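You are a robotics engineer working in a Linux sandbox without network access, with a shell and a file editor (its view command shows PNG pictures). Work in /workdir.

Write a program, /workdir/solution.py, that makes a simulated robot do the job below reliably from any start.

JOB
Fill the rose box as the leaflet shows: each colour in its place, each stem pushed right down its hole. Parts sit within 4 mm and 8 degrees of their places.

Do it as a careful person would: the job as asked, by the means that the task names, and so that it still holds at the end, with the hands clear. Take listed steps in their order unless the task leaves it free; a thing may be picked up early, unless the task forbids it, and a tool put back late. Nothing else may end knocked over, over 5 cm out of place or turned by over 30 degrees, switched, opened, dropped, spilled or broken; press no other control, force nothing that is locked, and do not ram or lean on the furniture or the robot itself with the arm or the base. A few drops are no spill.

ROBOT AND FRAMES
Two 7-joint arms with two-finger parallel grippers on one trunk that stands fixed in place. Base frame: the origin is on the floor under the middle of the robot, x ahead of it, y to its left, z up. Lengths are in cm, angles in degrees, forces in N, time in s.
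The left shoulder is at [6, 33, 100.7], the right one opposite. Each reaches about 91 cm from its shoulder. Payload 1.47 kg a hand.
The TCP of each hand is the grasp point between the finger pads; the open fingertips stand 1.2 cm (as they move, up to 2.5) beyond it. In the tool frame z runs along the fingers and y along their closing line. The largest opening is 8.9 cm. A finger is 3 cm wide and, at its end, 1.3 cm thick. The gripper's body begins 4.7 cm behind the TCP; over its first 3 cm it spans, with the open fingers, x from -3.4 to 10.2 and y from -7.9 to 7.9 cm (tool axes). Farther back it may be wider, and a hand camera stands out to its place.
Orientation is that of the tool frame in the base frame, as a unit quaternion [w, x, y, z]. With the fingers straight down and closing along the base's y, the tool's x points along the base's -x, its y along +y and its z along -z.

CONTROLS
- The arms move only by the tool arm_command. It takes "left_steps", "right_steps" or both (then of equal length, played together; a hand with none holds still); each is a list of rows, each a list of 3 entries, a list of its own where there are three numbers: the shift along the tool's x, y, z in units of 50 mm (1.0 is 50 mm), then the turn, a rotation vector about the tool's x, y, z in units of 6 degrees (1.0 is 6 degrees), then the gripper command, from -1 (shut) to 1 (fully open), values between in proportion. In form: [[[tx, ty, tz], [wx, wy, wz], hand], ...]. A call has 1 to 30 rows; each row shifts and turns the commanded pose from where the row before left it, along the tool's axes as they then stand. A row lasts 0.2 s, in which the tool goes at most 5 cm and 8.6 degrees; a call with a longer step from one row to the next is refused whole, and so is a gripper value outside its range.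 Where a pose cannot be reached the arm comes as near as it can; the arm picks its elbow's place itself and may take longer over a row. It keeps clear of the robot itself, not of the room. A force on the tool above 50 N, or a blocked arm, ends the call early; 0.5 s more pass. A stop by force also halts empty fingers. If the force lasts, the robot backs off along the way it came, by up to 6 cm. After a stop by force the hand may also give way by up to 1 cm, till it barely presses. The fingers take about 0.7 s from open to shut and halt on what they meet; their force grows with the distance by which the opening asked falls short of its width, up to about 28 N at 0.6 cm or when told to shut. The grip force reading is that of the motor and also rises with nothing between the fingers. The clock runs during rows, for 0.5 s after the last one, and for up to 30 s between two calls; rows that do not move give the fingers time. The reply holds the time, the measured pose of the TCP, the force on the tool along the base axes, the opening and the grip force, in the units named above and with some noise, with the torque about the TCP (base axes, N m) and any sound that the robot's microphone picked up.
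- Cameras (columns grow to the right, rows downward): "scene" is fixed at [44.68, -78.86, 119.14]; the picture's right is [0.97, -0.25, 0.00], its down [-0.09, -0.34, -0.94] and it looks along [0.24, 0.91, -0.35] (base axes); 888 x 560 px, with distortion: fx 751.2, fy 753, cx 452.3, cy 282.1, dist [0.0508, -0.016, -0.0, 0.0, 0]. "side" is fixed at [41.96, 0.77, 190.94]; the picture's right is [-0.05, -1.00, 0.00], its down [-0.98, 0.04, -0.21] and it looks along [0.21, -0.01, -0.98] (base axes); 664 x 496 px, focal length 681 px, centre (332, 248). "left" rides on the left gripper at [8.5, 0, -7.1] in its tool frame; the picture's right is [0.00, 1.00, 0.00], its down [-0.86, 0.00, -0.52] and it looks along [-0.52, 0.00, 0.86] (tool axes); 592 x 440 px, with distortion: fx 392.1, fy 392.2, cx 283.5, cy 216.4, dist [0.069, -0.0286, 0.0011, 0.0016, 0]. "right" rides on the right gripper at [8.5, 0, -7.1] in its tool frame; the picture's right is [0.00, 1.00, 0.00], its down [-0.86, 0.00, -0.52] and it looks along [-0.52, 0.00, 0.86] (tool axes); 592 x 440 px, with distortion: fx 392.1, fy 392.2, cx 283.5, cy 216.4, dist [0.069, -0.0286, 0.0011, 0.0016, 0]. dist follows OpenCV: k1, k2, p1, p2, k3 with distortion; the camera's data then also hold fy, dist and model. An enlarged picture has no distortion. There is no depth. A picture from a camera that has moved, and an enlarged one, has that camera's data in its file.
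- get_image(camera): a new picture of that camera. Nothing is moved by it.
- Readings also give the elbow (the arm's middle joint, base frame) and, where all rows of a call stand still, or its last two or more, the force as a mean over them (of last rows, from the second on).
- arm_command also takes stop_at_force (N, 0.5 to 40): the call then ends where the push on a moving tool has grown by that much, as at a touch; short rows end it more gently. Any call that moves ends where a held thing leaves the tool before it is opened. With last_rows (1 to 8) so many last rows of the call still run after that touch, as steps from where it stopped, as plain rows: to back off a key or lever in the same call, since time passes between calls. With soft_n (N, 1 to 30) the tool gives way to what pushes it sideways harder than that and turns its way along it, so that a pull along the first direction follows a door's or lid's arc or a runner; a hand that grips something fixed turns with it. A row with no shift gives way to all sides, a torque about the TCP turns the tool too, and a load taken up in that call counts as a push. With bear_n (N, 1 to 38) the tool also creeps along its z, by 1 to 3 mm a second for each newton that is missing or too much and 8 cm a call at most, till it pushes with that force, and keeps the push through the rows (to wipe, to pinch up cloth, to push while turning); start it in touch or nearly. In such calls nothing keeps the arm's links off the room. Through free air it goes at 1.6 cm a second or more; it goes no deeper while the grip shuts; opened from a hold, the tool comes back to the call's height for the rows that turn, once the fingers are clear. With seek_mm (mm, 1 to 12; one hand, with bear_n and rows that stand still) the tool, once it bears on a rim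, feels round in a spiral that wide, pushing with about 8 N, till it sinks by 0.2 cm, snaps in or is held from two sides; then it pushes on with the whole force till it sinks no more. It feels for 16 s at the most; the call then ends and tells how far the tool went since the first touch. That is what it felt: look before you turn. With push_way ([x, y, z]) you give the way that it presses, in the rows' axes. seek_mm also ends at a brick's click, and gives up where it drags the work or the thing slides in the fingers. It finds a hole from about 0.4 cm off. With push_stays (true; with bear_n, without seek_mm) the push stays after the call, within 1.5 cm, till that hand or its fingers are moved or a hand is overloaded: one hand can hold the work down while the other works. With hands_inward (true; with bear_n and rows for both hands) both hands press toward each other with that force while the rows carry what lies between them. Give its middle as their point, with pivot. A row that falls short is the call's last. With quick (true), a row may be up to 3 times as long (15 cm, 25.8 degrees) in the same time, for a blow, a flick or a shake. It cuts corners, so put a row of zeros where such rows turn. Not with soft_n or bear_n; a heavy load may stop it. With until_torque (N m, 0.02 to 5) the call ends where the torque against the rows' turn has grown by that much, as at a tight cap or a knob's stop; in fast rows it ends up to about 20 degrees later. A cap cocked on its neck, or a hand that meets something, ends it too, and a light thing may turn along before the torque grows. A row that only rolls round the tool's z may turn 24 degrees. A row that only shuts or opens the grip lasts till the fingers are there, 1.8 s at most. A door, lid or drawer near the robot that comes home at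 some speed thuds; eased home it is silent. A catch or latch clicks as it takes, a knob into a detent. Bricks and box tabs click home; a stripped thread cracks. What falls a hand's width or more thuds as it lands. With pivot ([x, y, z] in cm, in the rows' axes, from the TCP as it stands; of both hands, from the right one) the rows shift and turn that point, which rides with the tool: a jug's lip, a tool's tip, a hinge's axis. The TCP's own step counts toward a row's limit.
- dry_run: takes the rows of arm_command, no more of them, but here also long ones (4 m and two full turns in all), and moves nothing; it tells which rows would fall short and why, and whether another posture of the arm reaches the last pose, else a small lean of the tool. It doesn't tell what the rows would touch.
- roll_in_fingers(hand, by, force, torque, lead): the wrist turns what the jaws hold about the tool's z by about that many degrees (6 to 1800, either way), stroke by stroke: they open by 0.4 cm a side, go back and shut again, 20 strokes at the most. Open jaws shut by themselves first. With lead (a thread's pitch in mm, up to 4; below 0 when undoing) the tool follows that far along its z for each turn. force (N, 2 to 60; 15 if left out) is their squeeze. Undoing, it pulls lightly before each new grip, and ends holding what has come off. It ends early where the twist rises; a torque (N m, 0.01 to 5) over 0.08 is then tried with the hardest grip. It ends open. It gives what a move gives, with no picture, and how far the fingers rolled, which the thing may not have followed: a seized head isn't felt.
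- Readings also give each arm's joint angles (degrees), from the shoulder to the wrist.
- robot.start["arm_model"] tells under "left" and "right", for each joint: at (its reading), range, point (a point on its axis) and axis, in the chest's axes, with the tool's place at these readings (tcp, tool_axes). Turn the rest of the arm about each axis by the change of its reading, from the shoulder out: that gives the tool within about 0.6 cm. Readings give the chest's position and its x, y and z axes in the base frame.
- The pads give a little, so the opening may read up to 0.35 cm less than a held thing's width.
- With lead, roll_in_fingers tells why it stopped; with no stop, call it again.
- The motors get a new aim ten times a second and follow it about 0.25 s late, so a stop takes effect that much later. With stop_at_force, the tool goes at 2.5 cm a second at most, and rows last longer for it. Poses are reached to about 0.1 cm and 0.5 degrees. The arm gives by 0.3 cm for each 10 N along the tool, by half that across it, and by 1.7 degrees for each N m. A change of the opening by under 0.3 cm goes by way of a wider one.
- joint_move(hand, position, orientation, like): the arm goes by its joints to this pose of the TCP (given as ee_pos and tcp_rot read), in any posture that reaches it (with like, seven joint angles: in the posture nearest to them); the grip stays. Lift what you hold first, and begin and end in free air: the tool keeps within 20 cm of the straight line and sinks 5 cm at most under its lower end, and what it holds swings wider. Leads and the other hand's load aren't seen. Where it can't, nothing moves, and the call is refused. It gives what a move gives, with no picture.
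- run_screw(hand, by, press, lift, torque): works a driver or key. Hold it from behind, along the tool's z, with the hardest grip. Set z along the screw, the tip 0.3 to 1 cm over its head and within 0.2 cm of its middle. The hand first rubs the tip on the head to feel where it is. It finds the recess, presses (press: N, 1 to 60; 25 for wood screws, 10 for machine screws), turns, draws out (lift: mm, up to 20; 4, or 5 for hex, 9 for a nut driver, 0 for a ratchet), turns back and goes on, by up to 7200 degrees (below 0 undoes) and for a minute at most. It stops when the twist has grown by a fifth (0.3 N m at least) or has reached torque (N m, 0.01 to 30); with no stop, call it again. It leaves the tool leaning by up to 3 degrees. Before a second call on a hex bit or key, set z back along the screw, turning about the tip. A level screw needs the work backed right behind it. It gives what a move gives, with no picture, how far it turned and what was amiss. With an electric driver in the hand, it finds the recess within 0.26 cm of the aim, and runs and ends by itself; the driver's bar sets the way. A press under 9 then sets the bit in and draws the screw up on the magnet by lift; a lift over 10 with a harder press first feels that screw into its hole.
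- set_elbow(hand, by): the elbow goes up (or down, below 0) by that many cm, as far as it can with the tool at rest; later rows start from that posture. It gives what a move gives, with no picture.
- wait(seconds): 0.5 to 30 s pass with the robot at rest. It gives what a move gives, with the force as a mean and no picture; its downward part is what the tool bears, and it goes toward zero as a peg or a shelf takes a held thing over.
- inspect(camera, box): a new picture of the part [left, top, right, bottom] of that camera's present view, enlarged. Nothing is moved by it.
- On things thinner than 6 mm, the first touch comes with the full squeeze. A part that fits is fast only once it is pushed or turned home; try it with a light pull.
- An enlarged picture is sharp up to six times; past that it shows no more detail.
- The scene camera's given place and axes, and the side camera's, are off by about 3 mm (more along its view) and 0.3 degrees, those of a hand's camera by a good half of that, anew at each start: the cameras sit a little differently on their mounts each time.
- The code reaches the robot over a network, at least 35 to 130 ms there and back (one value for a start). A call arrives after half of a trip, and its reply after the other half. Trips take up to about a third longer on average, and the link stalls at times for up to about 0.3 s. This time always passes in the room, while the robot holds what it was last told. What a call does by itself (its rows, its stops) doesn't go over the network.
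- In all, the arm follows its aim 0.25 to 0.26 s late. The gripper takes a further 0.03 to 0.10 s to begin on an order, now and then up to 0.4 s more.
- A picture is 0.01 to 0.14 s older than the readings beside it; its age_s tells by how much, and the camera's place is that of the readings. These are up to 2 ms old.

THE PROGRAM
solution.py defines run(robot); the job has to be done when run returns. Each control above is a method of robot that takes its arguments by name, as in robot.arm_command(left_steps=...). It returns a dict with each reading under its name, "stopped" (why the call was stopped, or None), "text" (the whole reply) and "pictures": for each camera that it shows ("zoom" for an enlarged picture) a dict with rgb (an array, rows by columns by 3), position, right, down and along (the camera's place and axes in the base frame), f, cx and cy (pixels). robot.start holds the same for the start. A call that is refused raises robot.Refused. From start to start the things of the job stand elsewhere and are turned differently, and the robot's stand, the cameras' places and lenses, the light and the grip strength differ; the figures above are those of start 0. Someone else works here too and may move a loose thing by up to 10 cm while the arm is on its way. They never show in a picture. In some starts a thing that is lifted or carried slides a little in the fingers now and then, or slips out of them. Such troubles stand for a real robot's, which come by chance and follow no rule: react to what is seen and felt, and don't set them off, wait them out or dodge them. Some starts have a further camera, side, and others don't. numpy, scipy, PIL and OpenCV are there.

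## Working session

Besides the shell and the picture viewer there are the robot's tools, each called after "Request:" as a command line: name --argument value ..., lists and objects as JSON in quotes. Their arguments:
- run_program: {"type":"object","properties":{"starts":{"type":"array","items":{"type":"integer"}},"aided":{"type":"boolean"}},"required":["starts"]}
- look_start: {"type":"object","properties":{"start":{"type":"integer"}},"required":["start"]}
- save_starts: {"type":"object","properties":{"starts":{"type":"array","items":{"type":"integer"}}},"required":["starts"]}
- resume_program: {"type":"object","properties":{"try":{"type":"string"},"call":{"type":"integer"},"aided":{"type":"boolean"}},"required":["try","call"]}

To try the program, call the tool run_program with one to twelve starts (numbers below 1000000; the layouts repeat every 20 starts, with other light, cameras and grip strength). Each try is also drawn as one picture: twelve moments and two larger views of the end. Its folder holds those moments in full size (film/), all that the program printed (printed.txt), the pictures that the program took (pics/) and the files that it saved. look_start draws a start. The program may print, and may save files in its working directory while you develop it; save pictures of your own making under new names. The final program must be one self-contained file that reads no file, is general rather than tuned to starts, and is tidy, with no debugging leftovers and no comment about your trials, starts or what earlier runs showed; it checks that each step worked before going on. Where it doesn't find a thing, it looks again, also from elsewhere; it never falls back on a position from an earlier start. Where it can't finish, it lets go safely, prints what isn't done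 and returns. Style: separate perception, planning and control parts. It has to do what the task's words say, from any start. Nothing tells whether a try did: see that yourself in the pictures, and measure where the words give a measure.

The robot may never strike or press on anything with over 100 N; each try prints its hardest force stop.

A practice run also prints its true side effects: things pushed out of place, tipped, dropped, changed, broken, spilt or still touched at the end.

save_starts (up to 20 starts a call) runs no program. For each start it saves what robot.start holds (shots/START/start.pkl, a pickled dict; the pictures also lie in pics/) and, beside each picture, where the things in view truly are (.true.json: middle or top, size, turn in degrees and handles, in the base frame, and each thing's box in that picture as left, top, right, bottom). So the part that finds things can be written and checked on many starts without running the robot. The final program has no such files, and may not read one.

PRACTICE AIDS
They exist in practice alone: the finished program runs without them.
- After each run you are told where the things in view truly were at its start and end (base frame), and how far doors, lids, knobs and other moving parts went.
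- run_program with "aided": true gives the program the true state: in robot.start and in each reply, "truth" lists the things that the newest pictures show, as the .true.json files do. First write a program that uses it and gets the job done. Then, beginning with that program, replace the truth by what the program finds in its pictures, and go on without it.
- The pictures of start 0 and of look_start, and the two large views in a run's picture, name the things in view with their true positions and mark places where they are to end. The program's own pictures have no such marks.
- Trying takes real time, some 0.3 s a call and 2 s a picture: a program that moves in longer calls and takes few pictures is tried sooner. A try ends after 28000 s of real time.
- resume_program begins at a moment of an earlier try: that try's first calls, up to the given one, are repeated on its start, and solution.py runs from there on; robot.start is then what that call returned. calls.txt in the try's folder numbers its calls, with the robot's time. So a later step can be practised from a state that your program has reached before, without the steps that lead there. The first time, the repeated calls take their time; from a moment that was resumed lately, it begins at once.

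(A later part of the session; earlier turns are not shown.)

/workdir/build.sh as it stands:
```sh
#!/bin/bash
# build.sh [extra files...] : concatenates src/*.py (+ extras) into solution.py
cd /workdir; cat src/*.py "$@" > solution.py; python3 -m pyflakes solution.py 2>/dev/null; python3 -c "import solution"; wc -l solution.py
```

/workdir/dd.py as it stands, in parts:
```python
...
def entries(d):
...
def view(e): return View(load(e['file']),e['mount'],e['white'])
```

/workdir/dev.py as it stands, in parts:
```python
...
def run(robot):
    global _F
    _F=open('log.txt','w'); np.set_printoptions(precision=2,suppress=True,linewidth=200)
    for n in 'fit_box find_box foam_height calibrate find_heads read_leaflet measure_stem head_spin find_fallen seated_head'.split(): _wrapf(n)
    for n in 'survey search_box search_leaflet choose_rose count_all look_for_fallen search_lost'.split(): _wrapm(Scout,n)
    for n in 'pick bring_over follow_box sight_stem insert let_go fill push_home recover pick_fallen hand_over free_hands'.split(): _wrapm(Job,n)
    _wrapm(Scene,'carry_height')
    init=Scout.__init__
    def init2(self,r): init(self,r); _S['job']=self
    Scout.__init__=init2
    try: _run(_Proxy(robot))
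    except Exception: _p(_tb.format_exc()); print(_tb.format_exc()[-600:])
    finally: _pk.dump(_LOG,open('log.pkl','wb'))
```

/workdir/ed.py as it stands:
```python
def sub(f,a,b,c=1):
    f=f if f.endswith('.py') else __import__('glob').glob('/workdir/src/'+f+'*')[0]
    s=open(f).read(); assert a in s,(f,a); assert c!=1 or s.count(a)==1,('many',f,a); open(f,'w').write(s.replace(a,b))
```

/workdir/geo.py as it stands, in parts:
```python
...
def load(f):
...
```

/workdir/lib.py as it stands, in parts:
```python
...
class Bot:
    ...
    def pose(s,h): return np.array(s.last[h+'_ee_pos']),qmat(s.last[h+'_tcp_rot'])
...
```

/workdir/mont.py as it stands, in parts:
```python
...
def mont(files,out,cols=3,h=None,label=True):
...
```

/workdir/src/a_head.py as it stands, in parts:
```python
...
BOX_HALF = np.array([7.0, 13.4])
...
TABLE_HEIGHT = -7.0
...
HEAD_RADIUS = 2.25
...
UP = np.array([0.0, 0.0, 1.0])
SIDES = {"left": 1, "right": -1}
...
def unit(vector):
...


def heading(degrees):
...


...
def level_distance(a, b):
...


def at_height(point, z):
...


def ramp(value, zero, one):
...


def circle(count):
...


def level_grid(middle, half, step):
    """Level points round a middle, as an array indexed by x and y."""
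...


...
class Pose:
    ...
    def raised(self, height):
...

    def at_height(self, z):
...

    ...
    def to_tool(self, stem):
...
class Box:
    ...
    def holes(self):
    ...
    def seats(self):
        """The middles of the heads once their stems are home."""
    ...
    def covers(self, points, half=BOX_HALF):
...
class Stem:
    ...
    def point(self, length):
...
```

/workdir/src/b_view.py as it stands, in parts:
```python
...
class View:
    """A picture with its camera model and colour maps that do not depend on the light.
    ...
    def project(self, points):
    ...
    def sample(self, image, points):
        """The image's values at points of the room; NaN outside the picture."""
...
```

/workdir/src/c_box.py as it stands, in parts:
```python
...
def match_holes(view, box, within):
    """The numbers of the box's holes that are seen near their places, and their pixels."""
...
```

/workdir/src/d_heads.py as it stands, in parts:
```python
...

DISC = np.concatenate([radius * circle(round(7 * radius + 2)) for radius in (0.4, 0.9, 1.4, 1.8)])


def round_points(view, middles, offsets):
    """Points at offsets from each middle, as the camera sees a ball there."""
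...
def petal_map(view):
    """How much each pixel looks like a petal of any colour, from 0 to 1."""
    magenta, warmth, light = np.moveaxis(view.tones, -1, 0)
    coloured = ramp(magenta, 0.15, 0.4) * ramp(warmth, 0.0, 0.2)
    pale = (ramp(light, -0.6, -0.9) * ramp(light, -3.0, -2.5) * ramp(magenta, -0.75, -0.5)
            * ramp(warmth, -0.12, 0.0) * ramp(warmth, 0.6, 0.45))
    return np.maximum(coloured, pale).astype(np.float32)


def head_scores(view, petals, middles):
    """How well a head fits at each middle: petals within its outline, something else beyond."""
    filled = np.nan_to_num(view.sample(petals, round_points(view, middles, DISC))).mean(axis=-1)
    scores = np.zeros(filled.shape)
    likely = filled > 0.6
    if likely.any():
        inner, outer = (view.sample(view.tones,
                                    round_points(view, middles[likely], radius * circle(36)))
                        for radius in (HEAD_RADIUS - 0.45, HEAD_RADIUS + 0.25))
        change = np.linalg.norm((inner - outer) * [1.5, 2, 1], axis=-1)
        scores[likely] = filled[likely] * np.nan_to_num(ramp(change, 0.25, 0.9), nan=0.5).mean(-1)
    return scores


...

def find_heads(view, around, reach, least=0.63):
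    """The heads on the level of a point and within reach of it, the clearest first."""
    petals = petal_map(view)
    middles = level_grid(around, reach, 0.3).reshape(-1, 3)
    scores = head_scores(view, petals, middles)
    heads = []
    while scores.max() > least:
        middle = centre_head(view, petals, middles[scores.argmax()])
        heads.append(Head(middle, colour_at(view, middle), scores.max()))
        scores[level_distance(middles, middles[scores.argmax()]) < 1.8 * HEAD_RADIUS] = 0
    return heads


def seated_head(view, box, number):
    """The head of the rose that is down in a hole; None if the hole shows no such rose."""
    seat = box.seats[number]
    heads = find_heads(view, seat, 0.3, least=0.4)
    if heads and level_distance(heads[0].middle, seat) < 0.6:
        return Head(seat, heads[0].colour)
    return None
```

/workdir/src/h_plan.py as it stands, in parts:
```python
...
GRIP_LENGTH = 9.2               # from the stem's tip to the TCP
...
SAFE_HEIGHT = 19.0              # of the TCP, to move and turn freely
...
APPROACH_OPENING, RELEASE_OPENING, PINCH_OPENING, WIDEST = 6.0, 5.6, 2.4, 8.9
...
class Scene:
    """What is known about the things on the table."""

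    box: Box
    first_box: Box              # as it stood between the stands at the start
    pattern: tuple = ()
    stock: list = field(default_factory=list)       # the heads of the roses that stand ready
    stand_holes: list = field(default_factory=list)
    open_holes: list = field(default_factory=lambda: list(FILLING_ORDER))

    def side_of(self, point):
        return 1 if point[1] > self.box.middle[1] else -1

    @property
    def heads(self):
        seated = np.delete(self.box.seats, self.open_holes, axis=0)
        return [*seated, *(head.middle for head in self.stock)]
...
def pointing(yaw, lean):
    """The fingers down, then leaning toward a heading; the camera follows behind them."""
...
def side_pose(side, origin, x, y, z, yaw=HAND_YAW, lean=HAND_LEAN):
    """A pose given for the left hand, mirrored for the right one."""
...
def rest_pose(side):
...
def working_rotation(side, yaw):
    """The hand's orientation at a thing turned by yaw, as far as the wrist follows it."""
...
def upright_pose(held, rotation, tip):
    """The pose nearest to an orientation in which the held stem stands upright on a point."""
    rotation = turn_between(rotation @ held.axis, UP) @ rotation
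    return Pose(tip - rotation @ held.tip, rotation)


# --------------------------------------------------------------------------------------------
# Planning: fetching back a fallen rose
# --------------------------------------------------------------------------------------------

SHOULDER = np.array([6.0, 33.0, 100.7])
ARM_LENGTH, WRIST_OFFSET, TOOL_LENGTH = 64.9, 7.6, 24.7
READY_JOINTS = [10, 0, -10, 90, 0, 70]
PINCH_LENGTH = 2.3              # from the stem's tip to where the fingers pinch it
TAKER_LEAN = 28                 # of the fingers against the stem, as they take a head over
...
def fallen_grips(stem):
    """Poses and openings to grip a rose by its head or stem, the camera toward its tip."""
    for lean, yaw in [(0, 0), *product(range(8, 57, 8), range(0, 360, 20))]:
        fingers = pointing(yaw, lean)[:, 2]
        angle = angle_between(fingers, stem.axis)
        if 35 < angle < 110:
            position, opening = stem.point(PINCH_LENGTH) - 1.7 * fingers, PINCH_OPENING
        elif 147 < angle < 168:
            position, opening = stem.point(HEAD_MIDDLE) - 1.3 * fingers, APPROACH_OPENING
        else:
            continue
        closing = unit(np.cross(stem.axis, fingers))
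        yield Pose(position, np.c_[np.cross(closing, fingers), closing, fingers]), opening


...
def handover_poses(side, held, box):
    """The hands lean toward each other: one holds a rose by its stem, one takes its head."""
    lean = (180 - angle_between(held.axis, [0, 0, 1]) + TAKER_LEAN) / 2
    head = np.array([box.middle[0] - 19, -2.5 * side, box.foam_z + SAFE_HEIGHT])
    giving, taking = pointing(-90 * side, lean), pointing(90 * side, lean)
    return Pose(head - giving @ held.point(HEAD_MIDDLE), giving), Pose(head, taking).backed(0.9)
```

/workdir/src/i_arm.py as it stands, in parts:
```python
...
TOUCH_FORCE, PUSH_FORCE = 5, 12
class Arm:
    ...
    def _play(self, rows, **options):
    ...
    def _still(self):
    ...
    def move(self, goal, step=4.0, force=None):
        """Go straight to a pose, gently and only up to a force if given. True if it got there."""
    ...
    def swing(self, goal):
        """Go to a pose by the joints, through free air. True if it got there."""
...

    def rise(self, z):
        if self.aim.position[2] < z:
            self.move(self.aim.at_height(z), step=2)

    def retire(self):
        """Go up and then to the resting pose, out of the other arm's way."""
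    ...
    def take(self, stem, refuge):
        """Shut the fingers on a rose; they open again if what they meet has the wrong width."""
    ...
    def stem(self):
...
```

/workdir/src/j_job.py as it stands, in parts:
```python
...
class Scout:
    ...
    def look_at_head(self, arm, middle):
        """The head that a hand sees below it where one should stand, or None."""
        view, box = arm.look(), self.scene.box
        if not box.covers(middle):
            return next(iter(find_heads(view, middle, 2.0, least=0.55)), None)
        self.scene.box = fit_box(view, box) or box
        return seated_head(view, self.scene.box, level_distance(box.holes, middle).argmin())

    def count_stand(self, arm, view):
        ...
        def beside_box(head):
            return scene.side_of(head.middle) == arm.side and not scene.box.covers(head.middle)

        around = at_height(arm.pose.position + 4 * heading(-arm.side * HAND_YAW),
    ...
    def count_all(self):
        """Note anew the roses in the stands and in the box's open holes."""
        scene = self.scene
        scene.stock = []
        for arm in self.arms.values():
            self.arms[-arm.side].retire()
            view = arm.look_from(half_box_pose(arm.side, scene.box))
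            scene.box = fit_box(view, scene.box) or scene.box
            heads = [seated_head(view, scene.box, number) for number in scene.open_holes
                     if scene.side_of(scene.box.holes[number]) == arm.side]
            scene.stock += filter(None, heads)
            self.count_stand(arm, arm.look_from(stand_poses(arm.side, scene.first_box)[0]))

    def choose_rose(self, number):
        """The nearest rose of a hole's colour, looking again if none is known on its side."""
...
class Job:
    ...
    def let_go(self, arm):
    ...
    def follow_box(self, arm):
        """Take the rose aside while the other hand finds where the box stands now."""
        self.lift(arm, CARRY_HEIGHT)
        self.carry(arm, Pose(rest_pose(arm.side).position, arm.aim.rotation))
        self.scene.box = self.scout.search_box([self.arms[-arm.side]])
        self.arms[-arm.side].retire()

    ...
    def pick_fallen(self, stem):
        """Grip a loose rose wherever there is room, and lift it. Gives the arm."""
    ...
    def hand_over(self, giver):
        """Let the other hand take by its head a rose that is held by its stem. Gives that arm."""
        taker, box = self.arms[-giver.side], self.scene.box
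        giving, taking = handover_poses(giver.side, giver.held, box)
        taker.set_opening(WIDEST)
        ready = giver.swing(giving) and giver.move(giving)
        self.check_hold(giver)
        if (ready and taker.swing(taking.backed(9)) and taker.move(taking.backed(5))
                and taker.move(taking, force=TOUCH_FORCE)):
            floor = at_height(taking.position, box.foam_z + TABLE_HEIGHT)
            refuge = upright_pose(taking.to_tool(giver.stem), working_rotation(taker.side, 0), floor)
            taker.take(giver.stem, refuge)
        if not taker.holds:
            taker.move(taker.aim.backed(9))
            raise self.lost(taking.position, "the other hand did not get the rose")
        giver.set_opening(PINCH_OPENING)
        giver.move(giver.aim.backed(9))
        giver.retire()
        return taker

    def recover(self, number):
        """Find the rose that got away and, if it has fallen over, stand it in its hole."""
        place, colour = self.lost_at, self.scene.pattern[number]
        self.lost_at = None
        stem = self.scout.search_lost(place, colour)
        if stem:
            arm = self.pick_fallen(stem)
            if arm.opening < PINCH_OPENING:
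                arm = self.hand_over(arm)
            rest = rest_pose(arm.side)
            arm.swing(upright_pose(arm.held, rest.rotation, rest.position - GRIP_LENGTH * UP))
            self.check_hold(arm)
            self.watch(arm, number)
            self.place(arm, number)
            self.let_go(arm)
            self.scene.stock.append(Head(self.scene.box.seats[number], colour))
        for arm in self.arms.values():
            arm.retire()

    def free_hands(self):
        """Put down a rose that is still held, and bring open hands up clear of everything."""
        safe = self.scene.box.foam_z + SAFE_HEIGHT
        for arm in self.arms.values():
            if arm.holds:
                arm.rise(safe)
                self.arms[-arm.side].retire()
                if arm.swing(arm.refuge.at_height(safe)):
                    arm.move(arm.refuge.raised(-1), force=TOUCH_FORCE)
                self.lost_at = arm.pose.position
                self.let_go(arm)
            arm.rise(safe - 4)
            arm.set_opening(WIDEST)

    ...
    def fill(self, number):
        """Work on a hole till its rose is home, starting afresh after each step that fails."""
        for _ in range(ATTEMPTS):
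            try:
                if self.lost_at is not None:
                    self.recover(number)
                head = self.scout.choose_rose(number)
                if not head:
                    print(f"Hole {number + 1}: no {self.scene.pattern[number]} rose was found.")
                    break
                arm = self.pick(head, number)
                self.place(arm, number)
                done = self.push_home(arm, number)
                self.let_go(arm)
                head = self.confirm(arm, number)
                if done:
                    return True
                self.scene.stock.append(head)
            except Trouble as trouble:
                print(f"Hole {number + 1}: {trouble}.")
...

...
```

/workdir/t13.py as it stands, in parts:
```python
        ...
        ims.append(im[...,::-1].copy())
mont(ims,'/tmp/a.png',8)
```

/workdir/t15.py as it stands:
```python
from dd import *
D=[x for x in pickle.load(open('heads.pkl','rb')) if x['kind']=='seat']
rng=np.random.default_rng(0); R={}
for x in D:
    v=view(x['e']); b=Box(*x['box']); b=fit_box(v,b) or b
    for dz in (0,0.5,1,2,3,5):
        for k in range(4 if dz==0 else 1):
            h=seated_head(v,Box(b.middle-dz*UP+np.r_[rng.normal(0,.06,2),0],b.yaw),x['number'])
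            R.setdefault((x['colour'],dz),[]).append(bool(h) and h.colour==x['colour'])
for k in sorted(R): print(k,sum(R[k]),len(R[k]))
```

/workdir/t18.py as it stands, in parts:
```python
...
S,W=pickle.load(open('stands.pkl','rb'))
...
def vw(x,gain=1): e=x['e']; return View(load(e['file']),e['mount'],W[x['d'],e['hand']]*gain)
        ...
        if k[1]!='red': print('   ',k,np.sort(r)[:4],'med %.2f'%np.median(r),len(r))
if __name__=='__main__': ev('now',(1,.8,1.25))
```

```bash
cd /workdir && cat > t19.py <<'E'
from t18 import *
import dd
out=[]
for x in S:
    v=vw(x); e=x['e']; box=Box(*e['box']); side=SIDES[e['hand']]
    around=at_height(e['pose'][0]+4*heading(-side*47),box.foam_z+1.7)
    for h in find_heads(v,around,16,0.3):
        if not box.covers(h.middle) and side*h.middle[1]>0 and h.colour=='white':
            out.append((h.score,any(level_distance(h.middle,np.array(k))<1 for k in x['T']),v,h.middle))
def crop(v,p,t):
    c=v.project(p).astype(int); im=np.pad(v.rgb,((110,110),(110,110),(0,0)))[c[1]+30:c[1]+190,c[0]+30:c[0]+190][...,::-1].copy(); cv2.putText(im,t,(3,14),0,.5,(0,255,255),1); return im
ims=[crop(v,p,'%.2f'%s) for s,t,v,p in sorted([o for o in out if not o[1]],key=lambda o:-o[0])[:8]]+[crop(v,p,'%.2f'%s) for s,t,v,p in sorted([o for o in out if o[1]],key=lambda o:o[0])[:8]]
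for x in D:
    if x['colour']=='white':
        v=vw(x); h=find_heads(v,x['p'],2.0 if x['kind']=='pick' else .3,0.2)
        if not h or h[0].colour!='white': ims.append(crop(v,x['p'],x['d'][5:]+x['kind']))
mont(ims,'/tmp/a.png',8)
E
python3 t19.py
```

```text
(no output)
```

View /tmp/a.png

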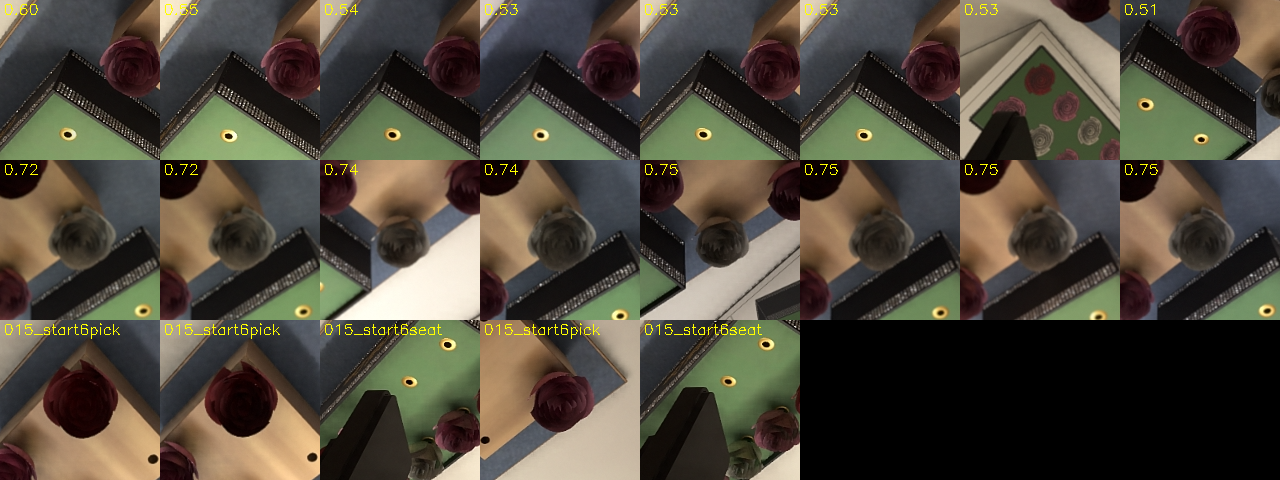

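```bash
cd /workdir && cat > t20.py <<'E'
from t18 import *
import json
def truth(s):
    T={}
    for f in glob.glob(f'shots/{s%20}/pics/*.true.json'):
        for t in json.load(open(f))['things']:
            if t['name'].endswith('rose'): T[tuple(t['centre'])]=t['name'].split()[0]
    return T
C=[]
for d in sorted(glob.glob('runs/01[1345]_*')):
    try: E=entries(d)
    except Exception: continue
    T=truth(int(d.split('start')[1])); txt=open(d+'/log.txt').read()
    ns=sorted({int(n) for n in re.findall(r'find_heads \[View#(\d+)\]',txt)})
    if '015' not in d: ns=ns[:2]+ns[2::2]
    for n in ns:
        e=E[n]; v=View(load(e['file']),e['mount'],W[d,e['hand']]); box=Box(*e['box']); side=SIDES[e['hand']]
        around=at_height(e['pose'][0]+4*heading(-side*47),box.foam_z+1.7)
        if e['pose'][0][2]>100:
            for h in find_heads(v,around,16,0.4):
                if h.colour=='white' and not box.covers(h.middle) and side*h.middle[1]>0:
                    C.append((d,e,'stand',h.middle,h.score,any(level_distance(h.middle,np.array(k))<.8 and c=='white' for k,c in T.items())))
        elif box.covers(e['pose'][0]):
            for k in range(8):
                h=find_heads(v,box.seats[k],.3,.3)
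                if h and h[0].colour=='white' and level_distance(h[0].middle,box.seats[k])<.7: C.append((d,e,'seat',h[0].middle,h[0].score,k in(2,5)))
        else:
            for h in find_heads(v,around,6,0.4):
                if h.colour=='white': C.append((d,e,'pick',h.middle,h.score,any(level_distance(h.middle,np.array(k))<.8 and c=='white' for k,c in T.items())))
pickle.dump(C,open('cands.pkl','wb')); print(Counter((c[2],c[5]) for c in C))
E
python3 t20.py; cat > t21.py <<'E'
from t18 import *
C=pickle.load(open('cands.pkl','rb'))
RING=np.concatenate([r*circle(24) for r in (1.3,1.6,1.9)])
F=[]
for d,e,kind,p,s,t in C:
    v=View(load(e['file']),e['mount'],W[d,e['hand']])
    l=v.sample(v.light,round_points(v,p,RING))
    g=level_grid(np.zeros(3),1.4,.07)[...,:2]; patch=np.nan_to_num(v.sample(v.light,round_points(v,p,g.reshape(-1,2))).reshape(g.shape[:2]))
    dog=cv2.GaussianBlur(patch,(0,0),1.2)-cv2.GaussianBlur(patch,(0,0),4)
    F.append((s,*np.nanpercentile(l,[15,50,85]),np.median(np.abs(dog)),t))
F=np.array(F); K=np.array([c[2] for c in C])
for k in ('stand','pick','seat'):
    for t in (1,0):
        m=(K==k)&(F[:,-1]==t); print(k,t,m.sum()); 
        if m.any(): print(np.round(np.percentile(F[m,:-1],[0,5,50,95,100],axis=0).T,3))
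def crop(c,t):
    d,e,kind,p,s,_=c; v=View(load(e['file']),e['mount']); c=v.project(p).astype(int); im=np.pad(v.rgb,((210,210),(210,210),(0,0)))[c[1]+130:c[1]+290,c[0]+130:c[0]+290][...,::-1].copy(); cv2.putText(im,t,(3,14),0,.45,(0,255,255),1); return im
o=np.argsort(-F[:,0])
mont([crop(C[i],'%s %.2f %.1f %.3f'%(K[i][:2],F[i,0],F[i,2],F[i,4])) for i in [i for i in o if not F[i,-1]][:20]+[i for i in o[::-1] if F[i,-1]][:20]],'/tmp/a.png',10)
E
python3 t21.py
```

```text
Counter({('pick', False): 136, ('stand', False): 126, ('pick', True): 92, ('stand', True): 67, ('seat', True): 31, ('seat', False): 7})
stand 1 67
[[ 0.66  0.73  0.8   0.88  0.92]
 [-2.   -1.93 -1.63 -1.44 -1.39]
 [-1.73 -1.5  -1.33 -1.15 -1.08]
 [-1.26 -1.22 -1.09 -0.93 -0.79]
 [ 0.04  0.04  0.05  0.07  0.08]]
stand 0 126
[[ 0.4   0.41  0.45  0.59  0.68]
 [-2.87 -2.77 -2.52 -1.35 -1.05]
 [-2.56 -2.31 -1.85 -0.97 -0.83]
 [-1.46 -1.34 -1.08 -0.13 -0.  ]
 [ 0.02  0.02  0.05  0.1   0.12]]
pick 1 92
[[ 0.61  0.68  0.77  0.91  0.93]
 [-2.29 -2.17 -1.82 -1.48 -1.34]
 [-1.89 -1.78 -1.42 -1.1  -1.04]
 [-1.37 -1.33 -1.08 -0.71 -0.6 ]
 [ 0.05  0.06  0.07  0.1   0.11]]
pick 0 136
[[ 0.4   0.41  0.46  0.58  0.63]
 [-2.84 -2.71 -2.43 -2.09 -1.53]
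 [-2.58 -2.33 -1.67 -1.29 -1.05]
 [-1.42 -1.32 -1.03 -0.52 -0.43]
 [ 0.01  0.02  0.06  0.09  0.15]]
seat 1 31
[[ 0.57  0.58  0.66  0.76  0.77]
 [-1.99 -1.88 -1.55 -1.27 -1.27]
 [-1.67 -1.62 -1.26 -1.04 -1.  ]
 [-1.38 -1.29 -1.02 -0.77 -0.73]
 [ 0.05  0.05  0.07  0.08  0.08]]
seat 0 7
[[ 0.33  0.34  0.41  0.7   0.72]
 [-2.73 -2.7  -2.38 -1.72 -1.66]
 [-1.59 -1.59 -1.39 -1.29 -1.25]
 [-1.48 -1.45 -1.27 -1.14 -1.13]
 [ 0.01  0.01  0.02  0.06  0.07]]
```

View /tmp/a.png

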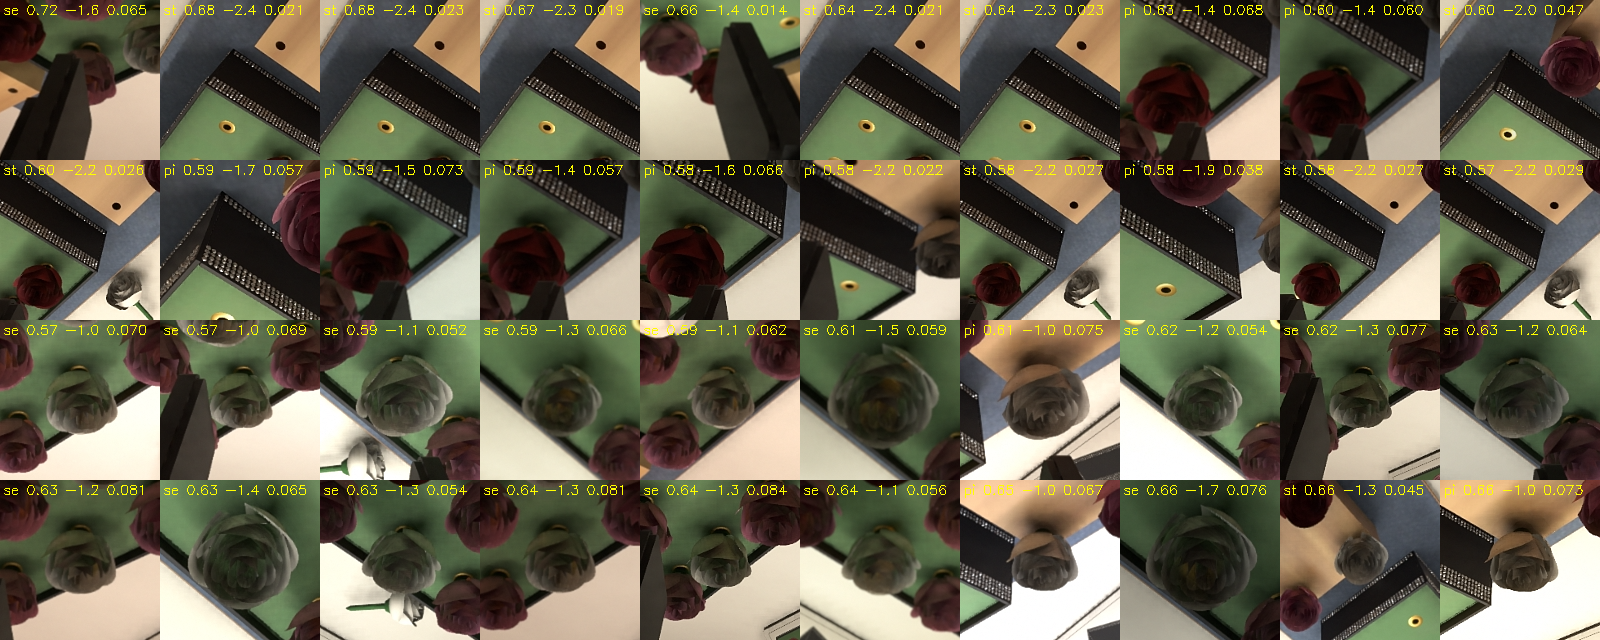

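```bash
cd /workdir && cat > t22.py <<'E'
from t18 import *
import dd
C=pickle.load(open('cands.pkl','rb'))
V=[View(load(e['file']),e['mount'],W[d,e['hand']]) for d,e,*_ in C]
def mk(lo,hi,w,radii,dark,bright):
    disc=np.concatenate([r*circle(round(10*r)) for r in radii])
    def pm(view):
        magenta, warmth, light = np.moveaxis(view.tones, -1, 0)
        coloured = ramp(magenta, 0.15, 0.4) * ramp(warmth, 0.0, 0.2)
        pale = (ramp(light, *bright) * ramp(light, *dark) * ramp(magenta, -0.75, -0.5)* ramp(warmth, -0.12, 0.0) * ramp(warmth, 0.65, 0.5))
        return np.maximum(coloured, pale).astype(np.float32)
    def hs(view, petals, middles):
        filled = np.nan_to_num(view.sample(petals, round_points(view, middles, disc))).mean(axis=-1)
        scores = np.zeros(filled.shape); likely = filled > 0.5
        if likely.any():
            inner, outer = (view.sample(view.tones, round_points(view, middles[likely], radius * circle(36))) for radius in (HEAD_RADIUS - 0.45, HEAD_RADIUS + 0.25))
            change = np.linalg.norm((inner - outer) * w, axis=-1)
            scores[likely] = filled[likely] * np.nan_to_num(ramp(change, lo, hi), nan=0.5).mean(-1)
        return scores
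    return pm,hs
for a in [(.25,.9,[1.5,2,1],(.4,.9,1.4,1.8),(-3,-2.5),(-.6,-.9)),(.25,.7,[2.5,2,1],(.8,1.3,1.6,1.9),(-2.4,-1.9),(-.5,-.8)),(.2,.6,[2.5,2,1],(.8,1.3,1.6,1.9),(-2.4,-2.0),(-.4,-.7)),(.2,.6,[2.5,2,1],(.8,1.3,1.6,1.9),(-2.7,-2.2),(-.4,-.7))]:
    pm,hs=mk(*a); R={}
    for (d,e,kind,p,s,t),v in zip(C,V):
        if kind!='seat' and Box(*e['box']).covers(p,BOX_HALF+1.5): continue
        R.setdefault((kind,t),[]).append(hs(v,pm(v),level_grid(p,.3 if kind=='seat' else .9,.3).reshape(-1,3)).max())
    print(a)
    for k in ('stand','pick','seat'): print('   ',k,np.sort(R[k,True])[:4],'%.2f'%np.median(R[k,True]),np.sort(R.get((k,False),[]))[-4:])
E
python3 t22.py
```

```text
(0.25, 0.9, [1.5, 2, 1], (0.4, 0.9, 1.4, 1.8), (-3, -2.5), (-0.6, -0.9))
    stand [0.66 0.71 0.72 0.72] 0.79 [0.67 0.67 0.67 0.68]
    pick [0.62 0.64 0.67 0.69] 0.78 [0.66 0.67 0.67 0.68]
    seat [0.56 0.56 0.59 0.6 ] 0.68 [0.41 0.54 0.64 0.73]
(0.25, 0.7, [2.5, 2, 1], (0.8, 1.3, 1.6, 1.9), (-2.4, -1.9), (-0.5, -0.8))
    stand [0.74 0.76 0.76 0.77] 0.87 [0.44 0.46 0.47 0.58]
    pick [0.65 0.65 0.68 0.68] 0.78 [0.49 0.49 0.53 0.53]
    seat [0.67 0.71 0.72 0.75] 0.84 [0.44 0.54 0.6  0.66]
(0.2, 0.6, [2.5, 2, 1], (0.8, 1.3, 1.6, 1.9), (-2.4, -2.0), (-0.4, -0.7))
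    stand [0.81 0.81 0.82 0.83] 0.93 [0.5  0.52 0.52 0.6 ]
    pick [0.7  0.73 0.73 0.75] 0.83 [0.57 0.58 0.61 0.62]
    seat [0.73 0.79 0.8  0.81] 0.88 [0.48 0.59 0.64 0.68]
(0.2, 0.6, [2.5, 2, 1], (0.8, 1.3, 1.6, 1.9), (-2.7, -2.2), (-0.4, -0.7))
    stand [0.82 0.84 0.85 0.85] 0.93 [0.57 0.58 0.6  0.61]
    pick [0.75 0.77 0.77 0.8 ] 0.87 [0.71 0.71 0.73 0.75]
    seat [0.73 0.79 0.81 0.82] 0.89 [0.49 0.6  0.68 0.73]
```

```bash
cd /workdir && python3 - <<'E'
from ed import sub
sub('d_','''for radius in (0.4, 0.9, 1.4, 1.8)])
''','''for radius in (0.4, 0.9, 1.4, 1.8)])
OUTER_PETALS = np.concatenate([radius * circle(16) for radius in (0.8, 1.3, 1.6, 1.9)])
''')
sub('d_','''ramp(light, -0.6, -0.9) * ramp(light, -3.0, -2.5) * ramp(magenta, -0.75, -0.5)
            * ramp(warmth, -0.12, 0.0) * ramp(warmth, 0.6, 0.45))''','''ramp(light, -0.4, -0.7) * ramp(light, -2.45, -2.05) * ramp(magenta, -0.75, -0.5)
            * ramp(warmth, -0.12, 0.0) * ramp(warmth, 0.65, 0.5))''')
sub('d_','''    filled = np.nan_to_num(view.sample(petals, round_points(view, middles, DISC))).mean(axis=-1)
''','''    filled = np.nan_to_num(view.sample(petals, round_points(view, middles, OUTER_PETALS))).mean(-1)
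''')
sub('d_','likely = filled > 0.6','likely = filled > 0.5')
sub('d_','''(inner - outer) * [1.5, 2, 1], axis=-1)
        scores[likely] = filled[likely] * np.nan_to_num(ramp(change, 0.25, 0.9)''','''(inner - outer) * [2.5, 2, 1], axis=-1)
        scores[likely] = filled[likely] * np.nan_to_num(ramp(change, 0.2, 0.6)''')
sub('d_','least=0.63','least=0.68')
sub('d_','least=0.4','least=0.5')
sub('j_','''            return scene.side_of(head.middle) == arm.side and not scene.box.covers(head.middle)
''','''            return (scene.side_of(head.middle) == arm.side
                    and not scene.box.covers(head.middle, BOX_HALF + 1.5))
''')
sub('j_','''        scene.stock = []
        for arm''','''        scene.stock, scene.covered = [], []
        for arm''')
sub('j_','''            heads = [seated_head(view, scene.box, number) for number in scene.open_holes
                     if scene.side_of(scene.box.holes[number]) == arm.side]
            scene.stock += filter(None, heads)
''','''            empty, _ = match_holes(view, scene.box, 0.8)
            for number in scene.open_holes:
                if scene.side_of(scene.box.holes[number]) == arm.side and number not in empty:
                    head = seated_head(view, scene.box, number)
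                    if head:
                        scene.stock.append(head)
                    else:
                        scene.covered.append(number)
''')
sub('h_','''    open_holes: list''','''    covered: list = field(default_factory=list)     # holes that show neither ring nor rose
    open_holes: list''')
sub('j_','''            arm = self.pick_fallen(stem)
''','''            arm = self.pick_fallen(stem)
            self.scene.covered = []
''')
sub('j_','''                head = self.scout.choose_rose(number)
                if not head:
                    print(f"Hole {number + 1}: no {self.scene.pattern[number]} rose was found.")
                    break
''','''                if number in self.scene.covered:
                    print(f"Hole {number + 1}: something covers it.")
                    break
                head = self.scout.choose_rose(number)
                if not head:
                    print(f"Hole {number + 1}: no {self.scene.pattern[number]} rose was found.")
                    break
''')
sub('j_','''            rest = rest_pose(arm.side)
            arm.swing(upright_pose(arm.held, rest.rotation, rest.position - GRIP_LENGTH * UP))
''','''            arm.swing(waiting_pose(arm.side, arm.held, self.scene.box, 12))
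''')
sub('j_','''Pose(rest_pose(arm.side).position, arm.aim.rotation))''','''waiting_pose(arm.side, arm.held, self.scene.first_box, 30))''')
sub('h_','''    return Pose(tip - rotation @ held.tip, rotation)
''','''    return Pose(tip - rotation @ held.tip, rotation)


def waiting_pose(side, held, box, aside, height=SAFE_HEIGHT - GRIP_LENGTH):
    """Holds a rose upright over the table, some way aside from the box's middle."""
    tip = side_pose(side, box.middle, 0, aside, height)
    return upright_pose(held, tip.rotation, tip.position)
''')
sub('j_','''            floor = at_height(taking.position, box.foam_z + TABLE_HEIGHT)
            refuge = upright_pose(taking.to_tool(giver.stem), working_rotation(taker.side, 0), floor)
            taker.take(giver.stem, refuge)
''','''            held = taking.to_tool(giver.stem)
            taker.take(giver.stem, refuge=waiting_pose(taker.side, held, box, 42, TABLE_HEIGHT))
''')
sub('h_','''    head = np.array([box.middle[0] - 19, -2.5 * side, box.foam_z + SAFE_HEIGHT])
    giving, taking = pointing(-90 * side, lean), pointing(90 * side, lean)
''','''    head = box.middle + [-3, -2.5 * side, SAFE_HEIGHT + 4]
    camera_side = -np.sign(held.axis[0])
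    giving, taking = pointing(-90 * side * camera_side, lean * camera_side), pointing(90 * side, lean)
''')
sub('h_','''    """Poses and openings to grip a rose by its head or stem, the camera toward its tip."""''','''    """Poses and openings to grip a loose rose by its head or to pinch its stem."""''')
sub('h_','''        if 35 < angle < 110:
            position, opening = stem.point(PINCH_LENGTH) - 1.7 * fingers, PINCH_OPENING''','''        if 35 < angle < 128:
            position, opening = stem.point(PINCH_LENGTH) - 1.7 * fingers, PINCH_OPENING''')
sub('h_','''        closing = unit(np.cross(stem.axis, fingers))
        yield Pose(position, np.c_[np.cross(closing, fingers), closing, fingers]), opening
''','''        # The camera goes toward the tip, unless the fingers lean well away from the head.
        for camera_side in (1, -1) if angle < 80 else (1,):
            closing = camera_side * unit(np.cross(stem.axis, fingers))
            yield Pose(position, np.c_[np.cross(closing, fingers), closing, fingers]), opening
''')
sub('h_','PINCH_LENGTH = 2.3 ','PINCH_LENGTH = 2.1 ')
sub('i_','''    def rise(self, z):''','''    def feel_for_hole(self):
        """Circle with the held stem's tip on what it touches, till it sinks into a hole."""
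        self._play(self._still(), bear_n=TOUCH_FORCE, seek_mm=8,
                   push_way=(-UP @ self.aim.rotation).tolist())
        self.aim = self.pose

    def rise(self, z):''')
sub('j_','''    def free_hands(self):
        """Put down a rose that is still held, and bring open hands up clear of everything."""
        safe = self.scene.box.foam_z + SAFE_HEIGHT
        for arm in self.arms.values():
            if arm.holds:
                arm.rise(safe)
                self.arms[-arm.side].retire()
                if arm.swing(arm.refuge.at_height(safe)):
                    arm.move(arm.refuge.raised(-1), force=TOUCH_FORCE)
                self.lost_at = arm.pose.position
                self.let_go(arm)
            arm.rise(safe - 4)
''','''    def put_down(self, arm):
        """Lower a held rose where it came from, till it rests on something, and let it go."""
        safe = self.scene.box.foam_z + SAFE_HEIGHT
        arm.rise(safe)
        self.arms[-arm.side].retire()
        arm.swing(arm.refuge.at_height(safe))
        floor = arm.refuge.position[2]
        arm.move(arm.aim.at_height(floor - 0.5), force=TOUCH_FORCE)
        if arm.holds and arm.pose.position[2] > floor + 2:
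            arm.feel_for_hole()
            arm.move(arm.aim.at_height(floor - 0.5), force=TOUCH_FORCE)
        self.lost_at = arm.pose.position
        self.let_go(arm)

    def free_hands(self):
        """Put down a rose that is still held, and bring the open hands up clear of everything."""
        for arm in self.arms.values():
            if arm.holds:
                self.put_down(arm)
            arm.rise(self.scene.box.foam_z + SAFE_HEIGHT - 4)
''')
sub('dev.py',"hand_over free_hands'","hand_over free_hands put_down'")
E
./build.sh dev.py x3.py; sed -i 's/find_heads(v,around,16,0.4)/find_heads(v,around,16,0.5)/; s/find_heads(v,around,6,0.4)/find_heads(v,around,6,0.5)/; s/not box.covers(h.middle) and side/not box.covers(h.middle,BOX_HALF+1.5) and side/; s/if h.colour==.white.: C/if h.colour=="white" and not box.covers(h.middle,BOX_HALF+1.5): C/' t20.py; python3 t20.py; python3 t21.py | grep -A1 "^[sp]"; python3 t15.py | grep " 0 \| 1 "; sed -i 's/(1,.8,1.25)/(1,)/' t18.py; python3 t18.py
```

```text
1545 solution.py
Counter({('pick', True): 92, ('stand', True): 67, ('seat', True): 31, ('stand', False): 7, ('seat', False): 7})
stand 1 67
[[ 0.81  0.85  0.93  0.97  0.97]
--
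stand 0 7
[[ 0.52  0.53  0.53  0.59  0.61]
--
pick 1 92
[[ 0.71  0.77  0.85  0.97  0.98]
--
pick 0 0
seat 1 31
[[ 0.76  0.79  0.88  0.93  0.95]
--
seat 0 7
[[ 0.31  0.34  0.5   0.68  0.69]
('pink', 2) 0 78
('pink', 5) 0 78
('red', 2) 0 37
('red', 3) 0 37
('red', 5) 0 37
('white', 2) 0 32
('white', 3) 1 32
('white', 5) 0 32
now 1 false [0.47 0.47 0.58 0.61] {'pick': np.float64(0.23), 'seat': np.int64(9)}
    ('pick', 'white') [0.  0.  0.  0.7] med 0.92 37
    ('seat', 'white') [0.   0.   0.71 0.76] med 0.85 32
    ('stand', 'pink') [0.99 0.99 1.   1.  ] med 1.00 112
    ('stand', 'white') [0.81 0.84 0.84 0.84] med 0.93 56
```

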